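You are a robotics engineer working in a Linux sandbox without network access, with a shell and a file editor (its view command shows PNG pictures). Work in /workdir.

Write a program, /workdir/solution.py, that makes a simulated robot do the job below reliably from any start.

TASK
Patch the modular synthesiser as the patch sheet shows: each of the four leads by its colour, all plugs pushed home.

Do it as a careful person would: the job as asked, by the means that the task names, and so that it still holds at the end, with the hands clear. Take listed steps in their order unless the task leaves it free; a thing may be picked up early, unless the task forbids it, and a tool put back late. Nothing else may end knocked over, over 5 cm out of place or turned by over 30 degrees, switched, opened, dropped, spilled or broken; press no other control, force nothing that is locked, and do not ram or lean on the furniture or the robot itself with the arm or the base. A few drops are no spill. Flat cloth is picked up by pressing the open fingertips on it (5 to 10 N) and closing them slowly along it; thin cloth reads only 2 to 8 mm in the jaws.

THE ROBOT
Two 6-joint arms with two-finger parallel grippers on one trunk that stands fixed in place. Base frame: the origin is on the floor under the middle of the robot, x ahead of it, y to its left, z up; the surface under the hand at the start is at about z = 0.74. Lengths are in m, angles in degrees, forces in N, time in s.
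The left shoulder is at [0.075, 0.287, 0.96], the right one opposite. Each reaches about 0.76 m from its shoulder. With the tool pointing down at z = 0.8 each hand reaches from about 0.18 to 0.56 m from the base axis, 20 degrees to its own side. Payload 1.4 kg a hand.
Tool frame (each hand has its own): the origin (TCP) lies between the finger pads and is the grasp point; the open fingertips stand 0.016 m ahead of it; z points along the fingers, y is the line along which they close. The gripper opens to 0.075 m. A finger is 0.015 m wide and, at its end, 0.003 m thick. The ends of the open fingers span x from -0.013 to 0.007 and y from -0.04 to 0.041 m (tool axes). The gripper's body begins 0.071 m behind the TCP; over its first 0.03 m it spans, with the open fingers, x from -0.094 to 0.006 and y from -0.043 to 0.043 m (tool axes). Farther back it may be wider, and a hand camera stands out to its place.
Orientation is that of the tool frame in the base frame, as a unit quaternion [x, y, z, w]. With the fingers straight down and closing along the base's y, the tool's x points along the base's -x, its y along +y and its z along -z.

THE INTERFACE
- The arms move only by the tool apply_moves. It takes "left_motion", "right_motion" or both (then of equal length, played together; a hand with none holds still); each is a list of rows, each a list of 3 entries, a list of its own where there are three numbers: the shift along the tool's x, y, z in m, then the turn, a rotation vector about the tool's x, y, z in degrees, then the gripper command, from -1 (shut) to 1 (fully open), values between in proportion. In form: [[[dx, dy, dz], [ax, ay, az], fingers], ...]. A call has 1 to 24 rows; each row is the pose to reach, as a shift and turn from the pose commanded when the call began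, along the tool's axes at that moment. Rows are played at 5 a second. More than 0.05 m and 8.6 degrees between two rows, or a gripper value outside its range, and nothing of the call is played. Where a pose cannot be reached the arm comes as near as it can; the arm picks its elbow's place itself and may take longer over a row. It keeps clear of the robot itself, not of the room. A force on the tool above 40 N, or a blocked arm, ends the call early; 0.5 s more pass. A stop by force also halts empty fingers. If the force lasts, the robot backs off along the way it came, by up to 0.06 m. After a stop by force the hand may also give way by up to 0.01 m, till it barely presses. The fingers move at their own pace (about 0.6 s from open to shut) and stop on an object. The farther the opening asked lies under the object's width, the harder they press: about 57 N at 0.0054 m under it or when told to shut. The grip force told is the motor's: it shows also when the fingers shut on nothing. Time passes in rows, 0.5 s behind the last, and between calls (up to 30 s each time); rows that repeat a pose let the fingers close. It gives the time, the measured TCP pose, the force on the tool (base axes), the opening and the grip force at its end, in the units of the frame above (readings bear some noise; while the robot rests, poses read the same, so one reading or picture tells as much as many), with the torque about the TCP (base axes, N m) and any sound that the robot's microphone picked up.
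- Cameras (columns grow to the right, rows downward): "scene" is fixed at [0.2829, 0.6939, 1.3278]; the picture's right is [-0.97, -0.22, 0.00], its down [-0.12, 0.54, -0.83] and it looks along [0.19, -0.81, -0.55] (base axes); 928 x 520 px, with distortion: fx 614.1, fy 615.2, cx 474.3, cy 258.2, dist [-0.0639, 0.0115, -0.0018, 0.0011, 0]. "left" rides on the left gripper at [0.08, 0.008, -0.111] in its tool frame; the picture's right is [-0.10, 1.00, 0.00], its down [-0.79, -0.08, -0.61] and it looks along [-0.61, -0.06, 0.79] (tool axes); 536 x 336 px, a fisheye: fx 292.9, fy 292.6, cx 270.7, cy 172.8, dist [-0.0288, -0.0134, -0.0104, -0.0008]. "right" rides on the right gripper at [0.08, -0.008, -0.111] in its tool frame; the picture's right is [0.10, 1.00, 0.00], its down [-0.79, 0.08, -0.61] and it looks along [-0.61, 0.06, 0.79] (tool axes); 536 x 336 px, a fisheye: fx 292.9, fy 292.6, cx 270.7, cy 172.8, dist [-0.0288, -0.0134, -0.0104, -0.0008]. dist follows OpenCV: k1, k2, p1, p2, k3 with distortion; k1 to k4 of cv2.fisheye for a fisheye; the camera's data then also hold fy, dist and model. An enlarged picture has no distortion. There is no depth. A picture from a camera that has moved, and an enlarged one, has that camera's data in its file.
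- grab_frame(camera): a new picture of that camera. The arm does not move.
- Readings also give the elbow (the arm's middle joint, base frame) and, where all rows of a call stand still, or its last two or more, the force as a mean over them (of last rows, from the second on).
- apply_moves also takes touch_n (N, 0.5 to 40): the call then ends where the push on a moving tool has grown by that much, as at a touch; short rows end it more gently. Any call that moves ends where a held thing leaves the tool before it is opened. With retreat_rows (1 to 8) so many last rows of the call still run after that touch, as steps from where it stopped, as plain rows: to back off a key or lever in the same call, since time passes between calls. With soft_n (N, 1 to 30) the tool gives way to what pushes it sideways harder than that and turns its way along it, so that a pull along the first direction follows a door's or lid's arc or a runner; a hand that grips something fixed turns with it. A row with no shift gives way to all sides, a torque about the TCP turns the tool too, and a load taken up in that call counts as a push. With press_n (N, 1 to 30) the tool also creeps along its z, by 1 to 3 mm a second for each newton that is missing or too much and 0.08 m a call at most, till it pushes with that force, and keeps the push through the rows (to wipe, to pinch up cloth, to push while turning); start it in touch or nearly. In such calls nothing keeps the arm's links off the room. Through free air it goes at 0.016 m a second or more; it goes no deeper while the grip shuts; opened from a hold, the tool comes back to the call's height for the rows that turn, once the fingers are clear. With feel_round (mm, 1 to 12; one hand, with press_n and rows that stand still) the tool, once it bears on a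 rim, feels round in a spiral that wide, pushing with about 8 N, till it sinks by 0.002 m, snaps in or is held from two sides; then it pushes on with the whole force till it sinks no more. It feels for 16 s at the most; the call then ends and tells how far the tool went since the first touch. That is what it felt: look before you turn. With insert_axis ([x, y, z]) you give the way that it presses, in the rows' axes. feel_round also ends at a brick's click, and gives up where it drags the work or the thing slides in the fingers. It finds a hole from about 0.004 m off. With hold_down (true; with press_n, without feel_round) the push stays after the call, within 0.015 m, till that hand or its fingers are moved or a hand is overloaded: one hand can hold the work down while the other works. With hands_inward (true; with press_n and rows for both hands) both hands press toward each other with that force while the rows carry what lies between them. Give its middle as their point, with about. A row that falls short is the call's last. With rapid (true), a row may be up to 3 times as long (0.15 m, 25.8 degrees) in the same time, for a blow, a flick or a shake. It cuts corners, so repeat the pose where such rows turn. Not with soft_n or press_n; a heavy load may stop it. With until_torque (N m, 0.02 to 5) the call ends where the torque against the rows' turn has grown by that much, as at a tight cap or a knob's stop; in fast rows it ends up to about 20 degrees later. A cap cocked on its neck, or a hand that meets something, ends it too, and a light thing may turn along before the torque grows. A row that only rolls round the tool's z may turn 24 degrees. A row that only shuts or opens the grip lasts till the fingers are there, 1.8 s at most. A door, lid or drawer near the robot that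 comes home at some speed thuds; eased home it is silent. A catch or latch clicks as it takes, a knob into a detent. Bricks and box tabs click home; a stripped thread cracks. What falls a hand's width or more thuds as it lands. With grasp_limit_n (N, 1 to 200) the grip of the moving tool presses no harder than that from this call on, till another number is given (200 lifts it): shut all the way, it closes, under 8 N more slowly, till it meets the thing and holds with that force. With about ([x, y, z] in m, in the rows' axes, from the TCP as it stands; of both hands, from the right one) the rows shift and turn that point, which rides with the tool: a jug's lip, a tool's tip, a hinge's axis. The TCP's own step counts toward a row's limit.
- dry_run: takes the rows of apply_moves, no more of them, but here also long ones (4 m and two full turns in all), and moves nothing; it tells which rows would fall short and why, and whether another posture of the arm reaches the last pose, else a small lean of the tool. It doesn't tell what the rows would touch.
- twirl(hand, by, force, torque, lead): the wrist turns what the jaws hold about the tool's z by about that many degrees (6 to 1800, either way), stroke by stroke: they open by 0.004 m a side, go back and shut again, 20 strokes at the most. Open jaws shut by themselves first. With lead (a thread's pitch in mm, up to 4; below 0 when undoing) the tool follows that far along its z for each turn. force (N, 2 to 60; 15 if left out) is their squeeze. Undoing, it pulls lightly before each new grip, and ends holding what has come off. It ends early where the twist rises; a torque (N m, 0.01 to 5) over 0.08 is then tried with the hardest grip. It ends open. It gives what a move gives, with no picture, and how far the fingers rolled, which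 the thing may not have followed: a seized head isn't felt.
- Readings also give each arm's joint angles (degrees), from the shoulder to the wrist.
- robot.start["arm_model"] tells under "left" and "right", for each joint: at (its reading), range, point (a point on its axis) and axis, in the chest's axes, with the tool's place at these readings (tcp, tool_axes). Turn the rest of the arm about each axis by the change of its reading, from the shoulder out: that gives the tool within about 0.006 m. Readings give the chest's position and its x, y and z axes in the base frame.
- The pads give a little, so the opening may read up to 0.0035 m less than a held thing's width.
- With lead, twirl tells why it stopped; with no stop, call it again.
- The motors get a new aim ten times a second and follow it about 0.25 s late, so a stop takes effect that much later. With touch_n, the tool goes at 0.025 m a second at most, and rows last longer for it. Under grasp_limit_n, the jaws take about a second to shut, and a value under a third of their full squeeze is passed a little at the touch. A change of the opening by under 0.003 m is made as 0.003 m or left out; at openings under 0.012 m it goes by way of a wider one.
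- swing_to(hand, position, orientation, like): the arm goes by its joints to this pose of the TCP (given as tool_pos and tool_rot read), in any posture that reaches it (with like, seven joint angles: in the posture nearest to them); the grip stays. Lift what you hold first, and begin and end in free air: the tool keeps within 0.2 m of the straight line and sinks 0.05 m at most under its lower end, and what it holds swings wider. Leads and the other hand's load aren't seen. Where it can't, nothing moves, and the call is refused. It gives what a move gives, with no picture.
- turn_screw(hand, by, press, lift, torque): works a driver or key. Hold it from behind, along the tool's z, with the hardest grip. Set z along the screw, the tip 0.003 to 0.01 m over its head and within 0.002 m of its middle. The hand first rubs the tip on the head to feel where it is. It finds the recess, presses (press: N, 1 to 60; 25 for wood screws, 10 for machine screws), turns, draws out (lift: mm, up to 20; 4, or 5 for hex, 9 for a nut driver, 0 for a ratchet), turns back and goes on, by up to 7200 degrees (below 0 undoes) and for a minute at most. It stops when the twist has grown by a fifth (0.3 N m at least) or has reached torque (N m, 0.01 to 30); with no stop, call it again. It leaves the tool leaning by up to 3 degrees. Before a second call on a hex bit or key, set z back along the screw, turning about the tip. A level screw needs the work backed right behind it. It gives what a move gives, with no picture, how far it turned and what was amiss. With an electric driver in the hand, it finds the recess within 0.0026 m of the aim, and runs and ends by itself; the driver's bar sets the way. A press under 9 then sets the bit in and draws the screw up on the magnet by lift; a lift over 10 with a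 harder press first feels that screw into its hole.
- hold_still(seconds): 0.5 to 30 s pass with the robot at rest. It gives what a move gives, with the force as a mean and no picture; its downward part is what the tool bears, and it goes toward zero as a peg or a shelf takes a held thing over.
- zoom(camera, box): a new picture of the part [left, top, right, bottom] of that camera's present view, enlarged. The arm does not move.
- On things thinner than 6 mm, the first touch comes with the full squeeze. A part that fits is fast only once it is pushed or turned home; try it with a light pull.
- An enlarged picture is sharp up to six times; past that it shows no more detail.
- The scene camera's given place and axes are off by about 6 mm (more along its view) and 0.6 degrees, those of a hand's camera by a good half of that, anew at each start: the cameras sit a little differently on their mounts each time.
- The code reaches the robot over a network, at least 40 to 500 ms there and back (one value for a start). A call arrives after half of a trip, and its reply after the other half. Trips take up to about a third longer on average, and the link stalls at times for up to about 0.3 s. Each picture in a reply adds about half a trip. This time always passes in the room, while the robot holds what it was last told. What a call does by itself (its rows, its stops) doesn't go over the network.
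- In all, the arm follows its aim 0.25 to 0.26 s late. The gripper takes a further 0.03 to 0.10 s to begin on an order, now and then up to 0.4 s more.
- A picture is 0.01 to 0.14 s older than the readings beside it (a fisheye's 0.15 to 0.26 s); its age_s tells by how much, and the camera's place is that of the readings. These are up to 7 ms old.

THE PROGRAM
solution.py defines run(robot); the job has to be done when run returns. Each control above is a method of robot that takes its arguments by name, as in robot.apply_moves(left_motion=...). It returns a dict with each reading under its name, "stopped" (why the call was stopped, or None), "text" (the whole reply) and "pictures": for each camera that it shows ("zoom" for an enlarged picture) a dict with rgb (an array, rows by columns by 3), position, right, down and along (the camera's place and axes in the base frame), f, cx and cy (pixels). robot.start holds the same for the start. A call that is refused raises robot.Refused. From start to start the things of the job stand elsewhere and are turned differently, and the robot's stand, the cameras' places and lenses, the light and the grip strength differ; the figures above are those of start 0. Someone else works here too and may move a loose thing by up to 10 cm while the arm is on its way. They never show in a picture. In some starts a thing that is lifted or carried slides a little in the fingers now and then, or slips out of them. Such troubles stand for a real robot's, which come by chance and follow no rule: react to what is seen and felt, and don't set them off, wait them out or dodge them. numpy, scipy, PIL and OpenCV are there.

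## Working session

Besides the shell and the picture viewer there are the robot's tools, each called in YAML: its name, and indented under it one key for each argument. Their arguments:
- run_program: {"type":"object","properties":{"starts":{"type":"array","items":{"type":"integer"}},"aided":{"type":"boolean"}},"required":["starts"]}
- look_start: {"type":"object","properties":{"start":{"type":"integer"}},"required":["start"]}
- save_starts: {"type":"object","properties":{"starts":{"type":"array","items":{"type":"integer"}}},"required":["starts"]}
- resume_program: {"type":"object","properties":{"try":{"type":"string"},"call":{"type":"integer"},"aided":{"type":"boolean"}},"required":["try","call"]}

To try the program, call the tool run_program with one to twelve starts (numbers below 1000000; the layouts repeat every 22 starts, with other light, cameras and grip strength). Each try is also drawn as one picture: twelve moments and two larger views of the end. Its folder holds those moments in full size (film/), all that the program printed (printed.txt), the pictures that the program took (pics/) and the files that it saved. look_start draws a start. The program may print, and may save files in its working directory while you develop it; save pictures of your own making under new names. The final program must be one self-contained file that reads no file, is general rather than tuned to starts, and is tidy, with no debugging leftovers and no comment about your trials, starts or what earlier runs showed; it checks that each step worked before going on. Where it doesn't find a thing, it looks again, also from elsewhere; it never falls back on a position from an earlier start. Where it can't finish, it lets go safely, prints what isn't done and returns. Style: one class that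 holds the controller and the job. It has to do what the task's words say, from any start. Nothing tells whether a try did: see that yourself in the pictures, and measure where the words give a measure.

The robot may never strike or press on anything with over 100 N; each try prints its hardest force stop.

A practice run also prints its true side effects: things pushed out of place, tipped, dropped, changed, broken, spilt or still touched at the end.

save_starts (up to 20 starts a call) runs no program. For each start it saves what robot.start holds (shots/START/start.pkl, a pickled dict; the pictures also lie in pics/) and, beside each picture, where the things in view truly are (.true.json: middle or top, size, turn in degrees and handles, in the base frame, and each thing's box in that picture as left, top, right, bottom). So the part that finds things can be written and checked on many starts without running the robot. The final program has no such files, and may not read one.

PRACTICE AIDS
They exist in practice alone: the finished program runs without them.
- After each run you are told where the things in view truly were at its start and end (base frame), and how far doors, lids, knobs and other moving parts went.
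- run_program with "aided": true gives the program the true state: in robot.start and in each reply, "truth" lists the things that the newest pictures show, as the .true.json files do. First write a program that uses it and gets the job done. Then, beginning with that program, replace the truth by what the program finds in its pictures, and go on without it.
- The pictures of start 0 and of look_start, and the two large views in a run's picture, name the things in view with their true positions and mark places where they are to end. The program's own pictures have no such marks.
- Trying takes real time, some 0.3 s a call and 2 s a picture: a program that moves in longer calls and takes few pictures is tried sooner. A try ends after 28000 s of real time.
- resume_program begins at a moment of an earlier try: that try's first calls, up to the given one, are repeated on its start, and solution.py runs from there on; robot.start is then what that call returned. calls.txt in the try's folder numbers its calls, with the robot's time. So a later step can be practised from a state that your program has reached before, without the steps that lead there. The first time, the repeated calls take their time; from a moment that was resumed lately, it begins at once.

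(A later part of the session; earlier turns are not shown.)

run_program:
  starts: [462,463,464,465,466,467,468,469,470,471,472]

```text
start 462: the program ran to its end; ended at 746 s after 522 calls; force stops 0; side effects: none; picture: runs/055_start462/film.png
truly, at the start (base frame, m): red synthesiser lead middle [0.455, 0.061, 0.743]; red patch plug middle [0.366, 0.03, 0.745], turned -57.0 degrees; red patch plug middle [0.39, -0.007, 0.745], turned -58.0 degrees; yellow synthesiser lead middle [0.523, -0.347, 0.743]; yellow patch plug middle [0.456, -0.281, 0.745], turned -121.0 degrees; yellow patch plug middle [0.433, -0.319, 0.745], turned -121.0 degrees; green synthesiser lead middle [0.534, 0.27, 0.743]; green patch plug middle [0.443, 0.244, 0.745], turned -60.0 degrees; green patch plug middle [0.465, 0.206, 0.745], turned -60.0 degrees; blue synthesiser lead middle [0.403, -0.079, 0.743]; blue patch plug middle [0.324, -0.027, 0.745], turned -110.0 degrees; blue patch plug middle [0.309, -0.069, 0.745], turned -110.0 degrees; amplifier knob middle [0.564, -0.133, 0.805], turned to -0.0 degrees (shut -135.0, open 135.0); envelope knob middle [0.567, -0.073, 0.805], turned to -0.0 degrees (shut -135.0, open 135.0); oscillator knob middle [0.576, 0.106, 0.805], turned to -0.0 degrees (shut -135.0, open 135.0); filter knob middle [0.573, 0.047, 0.805], turned to -0.0 degrees (shut -135.0, open 135.0)
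truly, at the end (base frame, m): red synthesiser lead middle [0.573, 0.086, 0.881]; red patch plug middle [0.54, 0.063, 0.808], turned -139.0 degrees; red patch plug middle [0.543, 0.123, 0.808], turned 173.0 degrees; yellow synthesiser lead middle [0.523, 0.009, 0.894]; yellow patch plug middle [0.506, 0.05, 0.808], turned 19.0 degrees; yellow patch plug middle [0.537, 0.003, 0.808], turned -115.0 degrees; green synthesiser lead middle [0.55, -0.136, 0.862]; green patch plug middle [0.497, -0.13, 0.808], turned 179.0 degrees; green patch plug middle [0.532, -0.087, 0.808], turned -92.0 degrees; blue synthesiser lead middle [0.541, -0.037, 0.889]; blue patch plug middle [0.531, -0.117, 0.808], turned -63.0 degrees; blue patch plug middle [0.538, 0.033, 0.808], turned 83.0 degrees; amplifier knob middle [0.564, -0.133, 0.805], turned to 0.0 degrees (shut -135.0, open 135.0); oscillator knob middle [0.576, 0.106, 0.805], turned to 0.0 degrees (shut -135.0, open 135.0); envelope knob middle [0.567, -0.073, 0.805], turned to 0.0 degrees (shut -135.0, open 135.0); filter knob middle [0.573, 0.046, 0.805], turned to 0.0 degrees (shut -135.0, open 135.0)
truly, parts that move: amplifier knob turns from -135 (shut) to 135 (open) degrees: -0 at the start, -0 to -0 on the way, 0 at the end; envelope knob turns from -135 (shut) to 135 (open) degrees: -0 at the start, -0 to -0 on the way, 0 at the end; oscillator knob turns from -135 (shut) to 135 (open) degrees: -0 at the start, -0 to -0 on the way, 0 at the end; filter knob turns from -135 (shut) to 135 (open) degrees: -0 at the start, -0 to -0 on the way, 0 at the end; wave knob turns from -135 (shut) to 135 (open) degrees: -0 at the start, -0 to -0 on the way, 0 at the end

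start 463: the program ran to its end; ended at 728 s after 658 calls; force stops 0; side effects: none; picture: runs/055_start463/film.png
truly, at the start (base frame, m): red synthesiser lead middle [0.458, 0.053, 0.743]; red patch plug middle [0.364, 0.055, 0.745], turned -78.0 degrees; red patch plug middle [0.374, 0.012, 0.745], turned -78.0 degrees; yellow synthesiser lead middle [0.352, -0.289, 0.743]; yellow patch plug middle [0.286, -0.221, 0.745], turned -122.0 degrees; yellow patch plug middle [0.263, -0.259, 0.745], turned -122.0 degrees; green synthesiser lead middle [0.399, 0.166, 0.743]; green patch plug middle [0.311, 0.199, 0.745], turned -97.0 degrees; green patch plug middle [0.306, 0.155, 0.745], turned -97.0 degrees; blue synthesiser lead middle [0.432, -0.147, 0.743]; blue patch plug middle [0.339, -0.134, 0.745], turned -85.0 degrees; blue patch plug middle [0.343, -0.178, 0.745], turned -85.0 degrees; envelope knob middle [0.56, -0.117, 0.805], turned to 0.0 degrees (shut -135.0, open 135.0); wave knob middle [0.553, -0.057, 0.805], turned to 0.0 degrees (shut -135.0, open 135.0); amplifier knob middle [0.567, -0.176, 0.805], turned to 0.0 degrees (shut -135.0, open 135.0); modular synthesiser middle [0.532, -0.06, 0.77], turned -83.0 degrees
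truly, at the end (base frame, m): red synthesiser lead middle [0.526, 0.02, 0.879]; red patch plug middle [0.509, 0.014, 0.808], turned -163.0 degrees; red patch plug middle [0.503, 0.074, 0.808], turned -160.0 degrees; yellow synthesiser lead middle [0.513, -0.016, 0.89]; yellow patch plug middle [0.514, -0.045, 0.808], turned -60.0 degrees; yellow patch plug middle [0.477, -0.003, 0.808], turned 4.0 degrees; green synthesiser lead middle [0.546, -0.165, 0.845]; green patch plug middle [0.522, -0.135, 0.808], turned -110.0 degrees; green patch plug middle [0.493, -0.183, 0.808], turned 127.0 degrees; blue synthesiser lead middle [0.556, -0.077, 0.848]; blue patch plug middle [0.525, -0.165, 0.808], turned -98.0 degrees; blue patch plug middle [0.511, -0.015, 0.808], turned 50.0 degrees; amplifier knob middle [0.56, -0.177, 0.805], turned to 0.0 degrees (shut -135.0, open 135.0); envelope knob middle [0.555, -0.117, 0.805], turned to 0.0 degrees (shut -135.0, open 135.0); oscillator knob middle [0.538, 0.062, 0.805], turned to 0.0 degrees (shut -135.0, open 135.0); wave knob middle [0.549, -0.057, 0.805], turned to 0.0 degrees (shut -135.0, open 135.0)
truly, parts that move: envelope knob turns from -135 (shut) to 135 (open) degrees: 0 at the start, 0 to 0 on the way, 0 at the end; wave knob turns from -135 (shut) to 135 (open) degrees: 0 at the start, 0 to 0 on the way, 0 at the end; amplifier knob turns from -135 (shut) to 135 (open) degrees: 0 at the start, 0 to 0 on the way, 0 at the end; oscillator knob turns from -135 (shut) to 135 (open) degrees: 0 at the start, 0 to 0 on the way, 0 at the end; filter knob turns from -135 (shut) to 135 (open) degrees: 0 at the start, 0 to 0 on the way, 0 at the end

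start 464: the program ran to its end; ended at 545 s after 504 calls; force stops 0; side effects: none; picture: runs/055_start464/film.png
truly, at the start (base frame, m): red synthesiser lead middle [0.389, 0.161, 0.744]; red patch plug middle [0.31, 0.114, 0.746], turned -45.0 degrees; red patch plug middle [0.329, 0.09, 0.745], turned -54.0 degrees; yellow synthesiser lead middle [0.39, -0.243, 0.743]; yellow patch plug middle [0.302, -0.276, 0.745], turned -56.0 degrees; yellow patch plug middle [0.327, -0.313, 0.745], turned -56.0 degrees; green synthesiser lead middle [0.368, 0.192, 0.744]; green patch plug middle [0.287, 0.238, 0.745], turned -105.0 degrees; green patch plug middle [0.274, 0.2, 0.745], turned -108.0 degrees; blue synthesiser lead middle [0.351, 0.058, 0.743]; blue patch plug middle [0.257, 0.055, 0.745], turned -75.0 degrees; blue patch plug middle [0.268, 0.013, 0.745], turned -75.0 degrees; oscillator knob middle [0.552, 0.098, 0.805], turned to -0.0 degrees (shut -135.0, open 135.0); filter knob middle [0.553, 0.038, 0.805], turned to -0.0 degrees (shut -135.0, open 135.0); amplifier knob middle [0.554, -0.142, 0.805], turned to -0.0 degrees (shut -135.0, open 135.0); envelope knob middle [0.553, -0.082, 0.805], turned to -0.0 degrees (shut -135.0, open 135.0)
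truly, at the end (base frame, m): red synthesiser lead middle [0.537, 0.086, 0.89]; red patch plug middle [0.518, 0.113, 0.808], turned -140.0 degrees; red patch plug middle [0.519, 0.053, 0.808], turned 154.0 degrees; yellow synthesiser lead middle [0.52, 0.024, 0.89]; yellow patch plug middle [0.519, -0.007, 0.808], turned -63.0 degrees; yellow patch plug middle [0.486, 0.038, 0.808], turned 5.0 degrees; green synthesiser lead middle [0.515, -0.127, 0.891]; green patch plug middle [0.487, -0.142, 0.808], turned 171.0 degrees; green patch plug middle [0.519, -0.097, 0.808], turned -115.0 degrees; blue synthesiser lead middle [0.532, -0.055, 0.886]; blue patch plug middle [0.52, -0.127, 0.808], turned 175.0 degrees; blue patch plug middle [0.519, 0.023, 0.808], turned -121.0 degrees; amplifier knob middle [0.554, -0.142, 0.805], turned to -0.0 degrees (shut -135.0, open 135.0); oscillator knob middle [0.552, 0.098, 0.805], turned to -0.0 degrees (shut -135.0, open 135.0); envelope knob middle [0.553, -0.082, 0.805], turned to -0.0 degrees (shut -135.0, open 135.0); filter knob middle [0.553, 0.038, 0.805], turned to -0.0 degrees (shut -135.0, open 135.0)
truly, parts that move: oscillator knob turns from -135 (shut) to 135 (open) degrees: -0 at the start, -0 to -0 on the way, -0 at the end; filter knob turns from -135 (shut) to 135 (open) degrees: -0 at the start, -0 to -0 on the way, -0 at the end; amplifier knob turns from -135 (shut) to 135 (open) degrees: -0 at the start, -0 to -0 on the way, -0 at the end; envelope knob turns from -135 (shut) to 135 (open) degrees: -0 at the start, -0 to -0 on the way, -0 at the end; wave knob turns from -135 (shut) to 135 (open) degrees: -0 at the start, -0 to -0 on the way, -0 at the end

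start 465: the program ran to its end; ended at 728 s after 675 calls; force stops 0; side effects: none; picture: runs/055_start465/film.png
truly, at the start (base frame, m): red synthesiser lead middle [0.376, 0.058, 0.743]; red patch plug middle [0.305, 0.12, 0.745], turned -118.0 degrees; red patch plug middle [0.284, 0.081, 0.745], turned -118.0 degrees; yellow synthesiser lead middle [0.483, -0.21, 0.743]; yellow patch plug middle [0.389, -0.222, 0.745], turned -69.0 degrees; yellow patch plug middle [0.405, -0.263, 0.745], turned -69.0 degrees; green synthesiser lead middle [0.361, 0.276, 0.743]; green patch plug middle [0.267, 0.268, 0.745], turned -71.0 degrees; green patch plug middle [0.282, 0.226, 0.745], turned -71.0 degrees; blue synthesiser lead middle [0.476, -0.046, 0.743]; blue patch plug middle [0.386, -0.073, 0.745], turned -60.0 degrees; blue patch plug middle [0.408, -0.111, 0.745], turned -60.0 degrees; amplifier knob middle [0.554, -0.143, 0.805], turned to 0.0 degrees (shut -135.0, open 135.0); envelope knob middle [0.556, -0.083, 0.805], turned to 0.0 degrees (shut -135.0, open 135.0); oscillator knob middle [0.565, 0.097, 0.805], turned to 0.0 degrees (shut -135.0, open 135.0); wave knob middle [0.559, -0.023, 0.805], turned to 0.0 degrees (shut -135.0, open 135.0)
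truly, at the end (base frame, m): red synthesiser lead middle [0.559, 0.077, 0.885]; red patch plug middle [0.529, 0.053, 0.808], turned 175.0 degrees; red patch plug middle [0.532, 0.113, 0.808], turned -116.0 degrees; yellow synthesiser lead middle [0.532, 0.054, 0.847]; yellow patch plug middle [0.495, 0.04, 0.808], turned 103.0 degrees; yellow patch plug middle [0.526, -0.007, 0.808], turned -2.0 degrees; green synthesiser lead middle [0.519, -0.126, 0.891]; green patch plug middle [0.487, -0.14, 0.808], turned 174.0 degrees; green patch plug middle [0.522, -0.097, 0.808], turned -118.0 degrees; blue synthesiser lead middle [0.564, -0.044, 0.847]; blue patch plug middle [0.52, -0.126, 0.808], turned -136.0 degrees; blue patch plug middle [0.528, 0.023, 0.808], turned -12.0 degrees; amplifier knob middle [0.554, -0.143, 0.805], turned to -0.0 degrees (shut -135.0, open 135.0); envelope knob middle [0.557, -0.083, 0.805], turned to -0.0 degrees (shut -135.0, open 135.0); oscillator knob middle [0.565, 0.097, 0.805], turned to -0.0 degrees (shut -135.0, open 135.0); wave knob middle [0.559, -0.023, 0.805], turned to -0.0 degrees (shut -135.0, open 135.0)
truly, parts that move: amplifier knob turns from -135 (shut) to 135 (open) degrees: 0 at the start, 0 to 0 on the way, -0 at the end; envelope knob turns from -135 (shut) to 135 (open) degrees: 0 at the start, 0 to 0 on the way, -0 at the end; oscillator knob turns from -135 (shut) to 135 (open) degrees: 0 at the start, 0 to 0 on the way, -0 at the end; wave knob turns from -135 (shut) to 135 (open) degrees: 0 at the start, 0 to 0 on the way, -0 at the end; filter knob turns from -135 (shut) to 135 (open) degrees: 0 at the start, 0 to 0 on the way, -0 at the end

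start 466: the program ran to its end; ended at 577 s after 552 calls; force stops 0; side effects: none; picture: runs/055_start466/film.png
truly, at the start (base frame, m): red synthesiser lead middle [0.514, 0.122, 0.743]; red patch plug middle [0.42, 0.126, 0.745], turned -79.0 degrees; red patch plug middle [0.43, 0.074, 0.746], turned -72.0 degrees; yellow synthesiser lead middle [0.396, -0.158, 0.743]; yellow patch plug middle [0.302, -0.146, 0.745], turned -84.0 degrees; yellow patch plug middle [0.307, -0.189, 0.745], turned -84.0 degrees; green synthesiser lead middle [0.413, 0.222, 0.743]; green patch plug middle [0.321, 0.242, 0.745], turned -88.0 degrees; green patch plug middle [0.323, 0.198, 0.745], turned -88.0 degrees; blue synthesiser lead middle [0.453, 0.074, 0.743]; blue patch plug middle [0.359, 0.082, 0.745], turned -82.0 degrees; blue patch plug middle [0.365, 0.039, 0.745], turned -82.0 degrees; oscillator knob middle [0.576, 0.189, 0.805], turned to 0.0 degrees (shut -135.0, open 135.0); filter knob middle [0.579, 0.129, 0.805], turned to 0.0 degrees (shut -135.0, open 135.0); wave knob middle [0.581, 0.069, 0.805], turned to 0.0 degrees (shut -135.0, open 135.0); modular synthesiser middle [0.559, 0.068, 0.77], turned -88.0 degrees
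truly, at the end (base frame, m): red synthesiser lead middle [0.535, 0.177, 0.841]; red patch plug middle [0.542, 0.203, 0.808], turned -37.0 degrees; red patch plug middle [0.544, 0.143, 0.808], turned 8.0 degrees; yellow synthesiser lead middle [0.536, 0.11, 0.893]; yellow patch plug middle [0.546, 0.083, 0.808], turned -63.0 degrees; yellow patch plug middle [0.512, 0.126, 0.808], turned 8.0 degrees; green synthesiser lead middle [0.551, -0.037, 0.89]; green patch plug middle [0.519, -0.054, 0.808], turned 180.0 degrees; green patch plug middle [0.55, -0.007, 0.808], turned -114.0 degrees; blue synthesiser lead middle [0.568, 0.037, 0.877]; blue patch plug middle [0.552, -0.037, 0.808], turned -153.0 degrees; blue patch plug middle [0.546, 0.112, 0.808], turned 137.0 degrees; oscillator knob middle [0.576, 0.189, 0.805], turned to -0.0 degrees (shut -135.0, open 135.0); filter knob middle [0.579, 0.129, 0.805], turned to -0.0 degrees (shut -135.0, open 135.0); amplifier knob middle [0.586, -0.051, 0.805], turned to -0.0 degrees (shut -135.0, open 135.0); wave knob middle [0.581, 0.069, 0.805], turned to -0.0 degrees (shut -135.0, open 135.0)
truly, parts that move: oscillator knob turns from -135 (shut) to 135 (open) degrees: 0 at the start, 0 to 0 on the way, -0 at the end; filter knob turns from -135 (shut) to 135 (open) degrees: 0 at the start, 0 to 0 on the way, -0 at the end; wave knob turns from -135 (shut) to 135 (open) degrees: 0 at the start, 0 to 0 on the way, -0 at the end; amplifier knob turns from -135 (shut) to 135 (open) degrees: 0 at the start, 0 to 0 on the way, -0 at the end; envelope knob turns from -135 (shut) to 135 (open) degrees: 0 at the start, 0 to 0 on the way, -0 at the end

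start 467: the program ran to its end; ended at 660 s after 520 calls; force stops 0; side effects: none; picture: runs/055_start467/film.png
truly, at the start (base frame, m): red synthesiser lead middle [0.408, 0.205, 0.743]; red patch plug middle [0.314, 0.199, 0.745], turned -73.0 degrees; red patch plug middle [0.327, 0.157, 0.745], turned -73.0 degrees; yellow synthesiser lead middle [0.446, -0.12, 0.743]; yellow patch plug middle [0.355, -0.096, 0.745], turned -91.0 degrees; yellow patch plug middle [0.354, -0.14, 0.745], turned -91.0 degrees; green synthesiser lead middle [0.442, 0.314, 0.743]; green patch plug middle [0.374, 0.38, 0.745], turned -120.0 degrees; green patch plug middle [0.352, 0.342, 0.745], turned -120.0 degrees; blue synthesiser lead middle [0.441, 0.066, 0.743]; blue patch plug middle [0.348, 0.076, 0.745], turned -83.0 degrees; blue patch plug middle [0.353, 0.033, 0.745], turned -83.0 degrees; amplifier knob middle [0.582, 0.009, 0.805], turned to -0.0 degrees (shut -135.0, open 135.0); oscillator knob middle [0.593, 0.248, 0.805], turned to -0.0 degrees (shut -135.0, open 135.0); filter knob middle [0.59, 0.188, 0.805], turned to -0.0 degrees (shut -135.0, open 135.0); envelope knob middle [0.584, 0.069, 0.805], turned to -0.0 degrees (shut -135.0, open 135.0)
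truly, at the end (base frame, m): red synthesiser lead middle [0.601, 0.245, 0.869]; red patch plug middle [0.56, 0.265, 0.808], turned -91.0 degrees; red patch plug middle [0.557, 0.205, 0.808], turned 57.0 degrees; yellow synthesiser lead middle [0.554, 0.178, 0.891]; yellow patch plug middle [0.554, 0.145, 0.808], turned -63.0 degrees; yellow patch plug middle [0.523, 0.192, 0.808], turned 11.0 degrees; green synthesiser lead middle [0.55, 0.024, 0.888]; green patch plug middle [0.514, 0.012, 0.808], turned 180.0 degrees; green patch plug middle [0.55, 0.055, 0.808], turned -116.0 degrees; blue synthesiser lead middle [0.549, 0.092, 0.879]; blue patch plug middle [0.556, 0.175, 0.808], turned 94.0 degrees; blue patch plug middle [0.548, 0.025, 0.808], turned -128.0 degrees; oscillator knob middle [0.593, 0.248, 0.805], turned to -0.0 degrees (shut -135.0, open 135.0); filter knob middle [0.59, 0.188, 0.805], turned to -0.0 degrees (shut -135.0, open 135.0); wave knob middle [0.587, 0.129, 0.805], turned to -0.0 degrees (shut -135.0, open 135.0); modular synthesiser middle [0.565, 0.13, 0.77], turned -93.0 degrees
truly, parts that move: amplifier knob turns from -135 (shut) to 135 (open) degrees: -0 at the start, -0 to -0 on the way, -0 at the end; oscillator knob turns from -135 (shut) to 135 (open) degrees: -0 at the start, -0 to -0 on the way, -0 at the end; filter knob turns from -135 (shut) to 135 (open) degrees: -0 at the start, -0 to -0 on the way, -0 at the end; envelope knob turns from -135 (shut) to 135 (open) degrees: -0 at the start, -0 to -0 on the way, -0 at the end; wave knob turns from -135 (shut) to 135 (open) degrees: -0 at the start, -0 to -0 on the way, -0 at the end

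start 468: the program ran to its end; ended at 739 s after 559 calls; force stops 0; side effects: none; picture: runs/055_start468/film.png
truly, at the start (base frame, m): red synthesiser lead middle [0.48, 0.154, 0.743]; red patch plug middle [0.387, 0.171, 0.745], turned -58.0 degrees; red patch plug middle [0.41, 0.134, 0.745], turned -58.0 degrees; yellow synthesiser lead middle [0.418, -0.131, 0.743]; yellow patch plug middle [0.324, -0.12, 0.745], turned -83.0 degrees; yellow patch plug middle [0.33, -0.164, 0.745], turned -83.0 degrees; green synthesiser lead middle [0.405, 0.313, 0.743]; green patch plug middle [0.312, 0.298, 0.745], turned -67.0 degrees; green patch plug middle [0.33, 0.258, 0.745], turned -67.0 degrees; blue synthesiser lead middle [0.466, -0.038, 0.743]; blue patch plug middle [0.382, 0.002, 0.745], turned -102.0 degrees; blue patch plug middle [0.373, -0.041, 0.745], turned -102.0 degrees; oscillator knob middle [0.561, 0.168, 0.805], turned to 0.0 degrees (shut -135.0, open 135.0); filter knob middle [0.565, 0.109, 0.805], turned to 0.0 degrees (shut -135.0, open 135.0); wave knob middle [0.57, 0.049, 0.805], turned to 0.0 degrees (shut -135.0, open 135.0); modular synthesiser middle [0.548, 0.047, 0.77], turned -86.0 degrees
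truly, at the end (base frame, m): red synthesiser lead middle [0.563, 0.177, 0.86]; red patch plug middle [0.53, 0.121, 0.808], turned 98.0 degrees; red patch plug middle [0.525, 0.181, 0.808], turned 32.0 degrees; yellow synthesiser lead middle [0.533, 0.092, 0.89]; yellow patch plug middle [0.534, 0.061, 0.808], turned -56.0 degrees; yellow patch plug middle [0.498, 0.104, 0.808], turned 4.0 degrees; green synthesiser lead middle [0.563, -0.065, 0.871]; green patch plug middle [0.541, -0.029, 0.808], turned -113.0 degrees; green patch plug middle [0.512, -0.076, 0.808], turned 50.0 degrees; blue synthesiser lead middle [0.543, 0.008, 0.874]; blue patch plug middle [0.532, 0.091, 0.808], turned 129.0 degrees; blue patch plug middle [0.544, -0.058, 0.808], turned -127.0 degrees; oscillator knob middle [0.56, 0.168, 0.805], turned to 0.0 degrees (shut -135.0, open 135.0); filter knob middle [0.565, 0.109, 0.805], turned to 0.0 degrees (shut -135.0, open 135.0); amplifier knob middle [0.579, -0.071, 0.805], turned to 0.0 degrees (shut -135.0, open 135.0); wave knob middle [0.57, 0.049, 0.805], turned to 0.0 degrees (shut -135.0, open 135.0)
truly, parts that move: oscillator knob turns from -135 (shut) to 135 (open) degrees: 0 at the start, 0 to 0 on the way, 0 at the end; filter knob turns from -135 (shut) to 135 (open) degrees: 0 at the start, 0 to 0 on the way, 0 at the end; wave knob turns from -135 (shut) to 135 (open) degrees: 0 at the start, 0 to 0 on the way, 0 at the end; amplifier knob turns from -135 (shut) to 135 (open) degrees: 0 at the start, 0 to 0 on the way, 0 at the end; envelope knob turns from -135 (shut) to 135 (open) degrees: 0 at the start, 0 to 0 on the way, 0 at the end

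start 469: the simulator could not run this start; take another

start 470: the program ran to its end; ended at 619 s after 476 calls; force stops 0; side effects: none; picture: runs/055_start470/film.png
truly, at the start (base frame, m): red synthesiser lead middle [0.392, 0.062, 0.743]; red patch plug middle [0.304, 0.028, 0.745], turned -55.0 degrees; red patch plug middle [0.329, -0.008, 0.745], turned -55.0 degrees; yellow synthesiser lead middle [0.498, -0.1, 0.743]; yellow patch plug middle [0.406, -0.08, 0.746], turned -88.0 degrees; yellow patch plug middle [0.407, -0.125, 0.745], turned -88.0 degrees; green synthesiser lead middle [0.384, 0.24, 0.743]; green patch plug middle [0.29, 0.25, 0.745], turned -83.0 degrees; green patch plug middle [0.296, 0.207, 0.745], turned -83.0 degrees; blue synthesiser lead middle [0.415, -0.089, 0.747]; blue patch plug middle [0.328, -0.082, 0.745], turned -89.0 degrees; blue patch plug middle [0.329, -0.126, 0.745], turned -89.0 degrees; amplifier knob middle [0.562, -0.133, 0.805], turned to 0.0 degrees (shut -135.0, open 135.0); envelope knob middle [0.568, -0.073, 0.805], turned to 0.0 degrees (shut -135.0, open 135.0); wave knob middle [0.574, -0.013, 0.805], turned to 0.0 degrees (shut -135.0, open 135.0); modular synthesiser middle [0.552, -0.011, 0.77], turned -96.0 degrees
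truly, at the end (base frame, m): red synthesiser lead middle [0.59, 0.101, 0.845]; red patch plug middle [0.553, 0.124, 0.808], turned -106.0 degrees; red patch plug middle [0.547, 0.065, 0.808], turned 144.0 degrees; yellow synthesiser lead middle [0.565, 0.044, 0.875]; yellow patch plug middle [0.541, 0.005, 0.808], turned -113.0 degrees; yellow patch plug middle [0.513, 0.053, 0.808], turned -45.0 degrees; green synthesiser lead middle [0.53, -0.114, 0.89]; green patch plug middle [0.495, -0.126, 0.808], turned 174.0 degrees; green patch plug middle [0.532, -0.085, 0.808], turned -122.0 degrees; blue synthesiser lead middle [0.548, -0.034, 0.882]; blue patch plug middle [0.53, -0.115, 0.808], turned -66.0 degrees; blue patch plug middle [0.545, 0.035, 0.808], turned 36.0 degrees; amplifier knob middle [0.562, -0.133, 0.805], turned to 0.0 degrees (shut -135.0, open 135.0); oscillator knob middle [0.586, 0.106, 0.805], turned to 0.0 degrees (shut -135.0, open 135.0); envelope knob middle [0.568, -0.073, 0.805], turned to 0.0 degrees (shut -135.0, open 135.0); filter knob middle [0.58, 0.046, 0.805], turned to 0.0 degrees (shut -135.0, open 135.0)
truly, parts that move: amplifier knob turns from -135 (shut) to 135 (open) degrees: 0 at the start, 0 to 0 on the way, 0 at the end; envelope knob turns from -135 (shut) to 135 (open) degrees: 0 at the start, 0 to 0 on the way, 0 at the end; wave knob turns from -135 (shut) to 135 (open) degrees: 0 at the start, 0 to 0 on the way, 0 at the end; oscillator knob turns from -135 (shut) to 135 (open) degrees: 0 at the start, 0 to 0 on the way, 0 at the end; filter knob turns from -135 (shut) to 135 (open) degrees: 0 at the start, 0 to 0 on the way, 0 at the end

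start 471: the program ran to its end; ended at 742 s after 537 calls; force stops 0; side effects: none; picture: runs/055_start471/film.png
truly, at the start (base frame, m): red synthesiser lead middle [0.436, -0.03, 0.743]; red patch plug middle [0.344, -0.049, 0.745], turned -65.0 degrees; red patch plug middle [0.362, -0.088, 0.745], turned -65.0 degrees; yellow synthesiser lead middle [0.418, -0.26, 0.743]; yellow patch plug middle [0.332, -0.22, 0.745], turned -101.0 degrees; yellow patch plug middle [0.323, -0.264, 0.745], turned -101.0 degrees; green synthesiser lead middle [0.377, 0.083, 0.743]; green patch plug middle [0.283, 0.096, 0.745], turned -84.0 degrees; green patch plug middle [0.288, 0.053, 0.745], turned -84.0 degrees; blue synthesiser lead middle [0.472, -0.159, 0.743]; blue patch plug middle [0.382, -0.132, 0.745], turned -93.0 degrees; blue patch plug middle [0.379, -0.176, 0.745], turned -93.0 degrees; amplifier knob middle [0.563, -0.208, 0.805], turned to -0.0 degrees (shut -135.0, open 135.0); envelope knob middle [0.564, -0.148, 0.805], turned to -0.0 degrees (shut -135.0, open 135.0); oscillator knob middle [0.569, 0.032, 0.805], turned to -0.0 degrees (shut -135.0, open 135.0); filter knob middle [0.568, -0.028, 0.805], turned to -0.0 degrees (shut -135.0, open 135.0)
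truly, at the end (base frame, m): red synthesiser lead middle [0.538, 0.031, 0.89]; red patch plug middle [0.536, 0.048, 0.808], turned -56.0 degrees; red patch plug middle [0.534, -0.012, 0.808], turned 71.0 degrees; yellow synthesiser lead middle [0.526, -0.064, 0.894]; yellow patch plug middle [0.501, -0.026, 0.808], turned 23.0 degrees; yellow patch plug middle [0.533, -0.072, 0.808], turned -113.0 degrees; green synthesiser lead middle [0.526, -0.192, 0.892]; green patch plug middle [0.496, -0.206, 0.808], turned 163.0 degrees; green patch plug middle [0.53, -0.162, 0.808], turned -121.0 degrees; blue synthesiser lead middle [0.57, -0.119, 0.849]; blue patch plug middle [0.529, -0.192, 0.808], turned -147.0 degrees; blue patch plug middle [0.533, -0.042, 0.808], turned -53.0 degrees; amplifier knob middle [0.563, -0.208, 0.805], turned to -0.0 degrees (shut -135.0, open 135.0); envelope knob middle [0.564, -0.148, 0.805], turned to -0.0 degrees (shut -135.0, open 135.0); wave knob middle [0.566, -0.088, 0.805], turned to -0.0 degrees (shut -135.0, open 135.0); modular synthesiser middle [0.544, -0.087, 0.77], turned -92.0 degrees
truly, parts that move: amplifier knob turns from -135 (shut) to 135 (open) degrees: -0 at the start, -0 to -0 on the way, -0 at the end; envelope knob turns from -135 (shut) to 135 (open) degrees: -0 at the start, -0 to -0 on the way, -0 at the end; oscillator knob turns from -135 (shut) to 135 (open) degrees: -0 at the start, -0 to -0 on the way, -0 at the end; filter knob turns from -135 (shut) to 135 (open) degrees: -0 at the start, -0 to -0 on the way, -0 at the end; wave knob turns from -135 (shut) to 135 (open) degrees: -0 at the start, -0 to -0 on the way, -0 at the end

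start 472: the program ran to its end; ended at 785 s after 538 calls; force stops 0; side effects: none; picture: runs/055_start472/film.png
truly, at the start (base frame, m): red synthesiser lead middle [0.512, 0.12, 0.743]; red patch plug middle [0.419, 0.133, 0.745], turned -85.0 degrees; red patch plug middle [0.422, 0.094, 0.745], turned -89.0 degrees; yellow synthesiser lead middle [0.443, -0.056, 0.743]; yellow patch plug middle [0.348, -0.06, 0.745], turned -74.0 degrees; yellow patch plug middle [0.36, -0.102, 0.745], turned -74.0 degrees; green synthesiser lead middle [0.397, 0.276, 0.743]; green patch plug middle [0.302, 0.273, 0.745], turned -74.0 degrees; green patch plug middle [0.314, 0.23, 0.745], turned -74.0 degrees; blue synthesiser lead middle [0.389, 0.054, 0.743]; blue patch plug middle [0.3, 0.081, 0.745], turned -94.0 degrees; blue patch plug middle [0.297, 0.037, 0.745], turned -93.0 degrees; oscillator knob middle [0.573, 0.217, 0.805], turned to -0.0 degrees (shut -135.0, open 135.0); filter knob middle [0.577, 0.157, 0.805], turned to -0.0 degrees (shut -135.0, open 135.0); amplifier knob middle [0.587, -0.023, 0.805], turned to -0.0 degrees (shut -135.0, open 135.0); envelope knob middle [0.583, 0.037, 0.805], turned to -0.0 degrees (shut -135.0, open 135.0)
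truly, at the end (base frame, m): red synthesiser lead middle [0.528, 0.212, 0.848]; red patch plug middle [0.538, 0.23, 0.808], turned -35.0 degrees; red patch plug middle [0.541, 0.17, 0.808], turned 35.0 degrees; yellow synthesiser lead middle [0.534, 0.11, 0.892]; yellow patch plug middle [0.509, 0.153, 0.808], turned 25.0 degrees; yellow patch plug middle [0.545, 0.11, 0.808], turned -112.0 degrees; green synthesiser lead middle [0.572, -0.009, 0.875]; green patch plug middle [0.55, 0.02, 0.808], turned -112.0 degrees; green patch plug middle [0.52, -0.026, 0.808], turned 54.0 degrees; blue synthesiser lead middle [0.565, 0.065, 0.883]; blue patch plug middle [0.552, -0.009, 0.808], turned -178.0 degrees; blue patch plug middle [0.543, 0.14, 0.808], turned -114.0 degrees; oscillator knob middle [0.573, 0.217, 0.805], turned to -0.0 degrees (shut -135.0, open 135.0); filter knob middle [0.576, 0.157, 0.805], turned to -0.0 degrees (shut -135.0, open 135.0); wave knob middle [0.58, 0.097, 0.805], turned to -0.0 degrees (shut -135.0, open 135.0); modular synthesiser middle [0.558, 0.096, 0.77], turned -87.0 degrees
truly, parts that move: oscillator knob turns from -135 (shut) to 135 (open) degrees: -0 at the start, -0 to -0 on the way, -0 at the end; filter knob turns from -135 (shut) to 135 (open) degrees: -0 at the start, -0 to -0 on the way, -0 at the end; amplifier knob turns from -135 (shut) to 135 (open) degrees: -0 at the start, -0 to -0 on the way, -0 at the end; envelope knob turns from -135 (shut) to 135 (open) degrees: -0 at the start, -0 to -0 on the way, -0 at the end; wave knob turns from -135 (shut) to 135 (open) degrees: -0 at the start, -0 to -0 on the way, -0 at the end
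```

```bash
cd /workdir && ls -d runs/055_* && ls runs/055_start469 2>&1 | head; cat runs/055_*/printed.txt | head; cmp solution.py /tmp/final_v38.py && echo same
```

```text
runs/055_start462
runs/055_start463
runs/055_start464
runs/055_start465
runs/055_start466
runs/055_start467
runs/055_start468
runs/055_start470
runs/055_start471
runs/055_start472
ls: cannot access 'runs/055_start469': No such file or directory
same
```

run_program:
  starts: [491,513]

```text
start 491: the program ran to its end; ended at 846 s after 589 calls; force stops 0; side effects: none; picture: runs/056_start491/film.png
truly, at the start (base frame, m): red synthesiser lead middle [0.381, 0.129, 0.743]; red patch plug middle [0.32, 0.199, 0.745], turned -126.0 degrees; red patch plug middle [0.293, 0.165, 0.745], turned -126.0 degrees; yellow synthesiser lead middle [0.452, -0.03, 0.743]; yellow patch plug middle [0.357, -0.047, 0.745], turned -61.0 degrees; yellow patch plug middle [0.392, -0.109, 0.745], turned -57.0 degrees; green synthesiser lead middle [0.485, 0.202, 0.743]; green patch plug middle [0.419, 0.27, 0.745], turned -122.0 degrees; green patch plug middle [0.396, 0.233, 0.745], turned -122.0 degrees; blue synthesiser lead middle [0.47, 0.007, 0.744]; blue patch plug middle [0.416, 0.078, 0.747], turned -127.0 degrees; blue patch plug middle [0.379, 0.047, 0.746], turned -123.0 degrees; oscillator knob middle [0.583, 0.189, 0.805], turned to 0.0 degrees (shut -135.0, open 135.0); filter knob middle [0.582, 0.129, 0.805], turned to 0.0 degrees (shut -135.0, open 135.0); wave knob middle [0.582, 0.069, 0.805], turned to 0.0 degrees (shut -135.0, open 135.0); modular synthesiser middle [0.559, 0.07, 0.771], turned -91.0 degrees
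truly, at the end (base frame, m): red synthesiser lead middle [0.563, 0.167, 0.891]; red patch plug middle [0.546, 0.145, 0.808], turned -175.0 degrees; red patch plug middle [0.547, 0.205, 0.808], turned -113.0 degrees; yellow synthesiser lead middle [0.551, 0.126, 0.887]; yellow patch plug middle [0.546, 0.085, 0.808], turned -39.0 degrees; yellow patch plug middle [0.513, 0.13, 0.808], turned 2.0 degrees; green synthesiser lead middle [0.567, -0.05, 0.867]; green patch plug middle [0.511, -0.05, 0.808], turned -178.0 degrees; green patch plug middle [0.545, -0.005, 0.808], turned -72.0 degrees; blue synthesiser lead middle [0.542, 0.044, 0.871]; blue patch plug middle [0.546, 0.115, 0.808], turned -58.0 degrees; blue patch plug middle [0.544, -0.035, 0.808], turned 33.0 degrees; oscillator knob middle [0.581, 0.189, 0.805], turned to -0.0 degrees (shut -135.0, open 135.0); filter knob middle [0.58, 0.129, 0.805], turned to -0.0 degrees (shut -135.0, open 135.0); wave knob middle [0.579, 0.069, 0.805], turned to -0.0 degrees (shut -135.0, open 135.0); modular synthesiser middle [0.557, 0.07, 0.77], turned -91.0 degrees
truly, parts that move: oscillator knob turns from -135 (shut) to 135 (open) degrees: 0 at the start, 0 to 0 on the way, -0 at the end; filter knob turns from -135 (shut) to 135 (open) degrees: 0 at the start, 0 to 0 on the way, -0 at the end; wave knob turns from -135 (shut) to 135 (open) degrees: 0 at the start, 0 to 0 on the way, -0 at the end; amplifier knob turns from -135 (shut) to 135 (open) degrees: 0 at the start, 0 to 0 on the way, -0 at the end; envelope knob turns from -135 (shut) to 135 (open) degrees: 0 at the start, 0 to 0 on the way, -0 at the end

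start 513: the simulator could not run this start; take another
```

```bash
cd /workdir && cmp solution.py /tmp/final_v38.py && echo identical && python3 -c "import ast;ast.parse(open('solution.py').read());print('parses')" && wc -l solution.py && grep -n "^class \|^def \|open(\|truth" solution.py
```

```text
identical
parses
1771 solution.py
78:def frame(position=(0, 0, 0), rotation=np.eye(3)):
85:def turn(vector):
90:def turn_vector(rotation):
94:def flat_frame(position, heading):
99:def heading_of(pose):
103:def shifted(pose, shift):
107:def nudged(pose, step, centre):
113:def offset(pose, other, centre):
119:def placed(pose, points):
123:def unit(vectors):
127:def grid(*axes):
131:def levelled(panel):
138:def camera_pose(picture):
143:def project(view, points):
148:def sample(image, pixels):
156:def opponents(rgb, colour_gain):
162:def fit_outline(view, pose, outline, find_edges, reaches, spread):
199:def step_edges(view, pixels, normals, reach, steps, least):
225:def module_colour(y):
229:def panel_edges(solid):
256:def panel_patches(solid):
270:def likeness_to_panel(view, poses, solid):
289:def scattered(pose, spread, count, random):
300:def fit_panel(view, pose, solid, reaches, spread=(0.02, 0.1)):
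320:def match_panel(view, guesses, solid, doubt=1.0):
339:def read_sheet(view, drawing):
353:def hand_mask(view, width):
366:def finger_edges(width):
375:def fit_fingers(view, width):
394:def fit_profile(view, tool):
419:def tint_of(rgb, colour):
431:def tinted_share(view, points, colour):
436:def falling_edges(field, pixels, normals, reach, least):
450:def on_plane(view, pixels, plane):
457:def plug_outline(pose):
474:def fit_plug(view, tint, pose, spread, cover=np.zeros((1, 1))):
497:def fit_held_plug(view, colour, tool, held):
510:def plugs_about(view, colour, plane, extent, headings, lifts, least):
548:def lying_plugs(view, colour, least):
553:def plug_near(view, colour, plug, otherwise):
559:def room_beside(view, plug):
570:def hanging_plug(view, colour, near, reach):
583:def cable_over(views, colour, plug):
594:def triangulated(sightings):
608:def middle_of(plug):
612:def clutter_map(views, colour):
632:def map_cells(points):
636:def clutter_about(clutter, plug):
643:def plug_area():
648:def entries_of(sightings, colour):
659:def tool_pose(position, yaw, pitch, roll=0):
664:def tool_numbers(pose):
669:def way_between(first, last, count):
675:def rows_between(first, last, pace):
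680:def in_rows(starts, paths, pace):
690:def arm_chain(model, chest):
699:def forward(arm, angles):
711:def solve(arm, goal):
724:def joint_change(arm, angles, change):
729:def within_limits(arm, angles):
733:def eased(arm, pose):
743:def hand_points(arm, angles):
755:def gap_between(points, others):
761:def pinch_pose(plug, yaw, pitch, along):
768:def ground_of(plug):
773:def grounded(plug, view):
779:def fingertip_height(tool):
783:def centred(plug):
789:def catching_pose(plug, yaw, lean):
798:def standing(place=(0, 0, 0)):
803:def ideal_hold():
808:def backed(tool, distance):
813:def clearance(tool, points):
819:def grips_plug(width):
823:def grip_of(held):
829:def sits_right(held, at_a_pinch=False):
836:def far_end(plug):
842:def side_of(y):
846:def raised(pose, height):
852:class Patcher:
1770:def run(robot):
```

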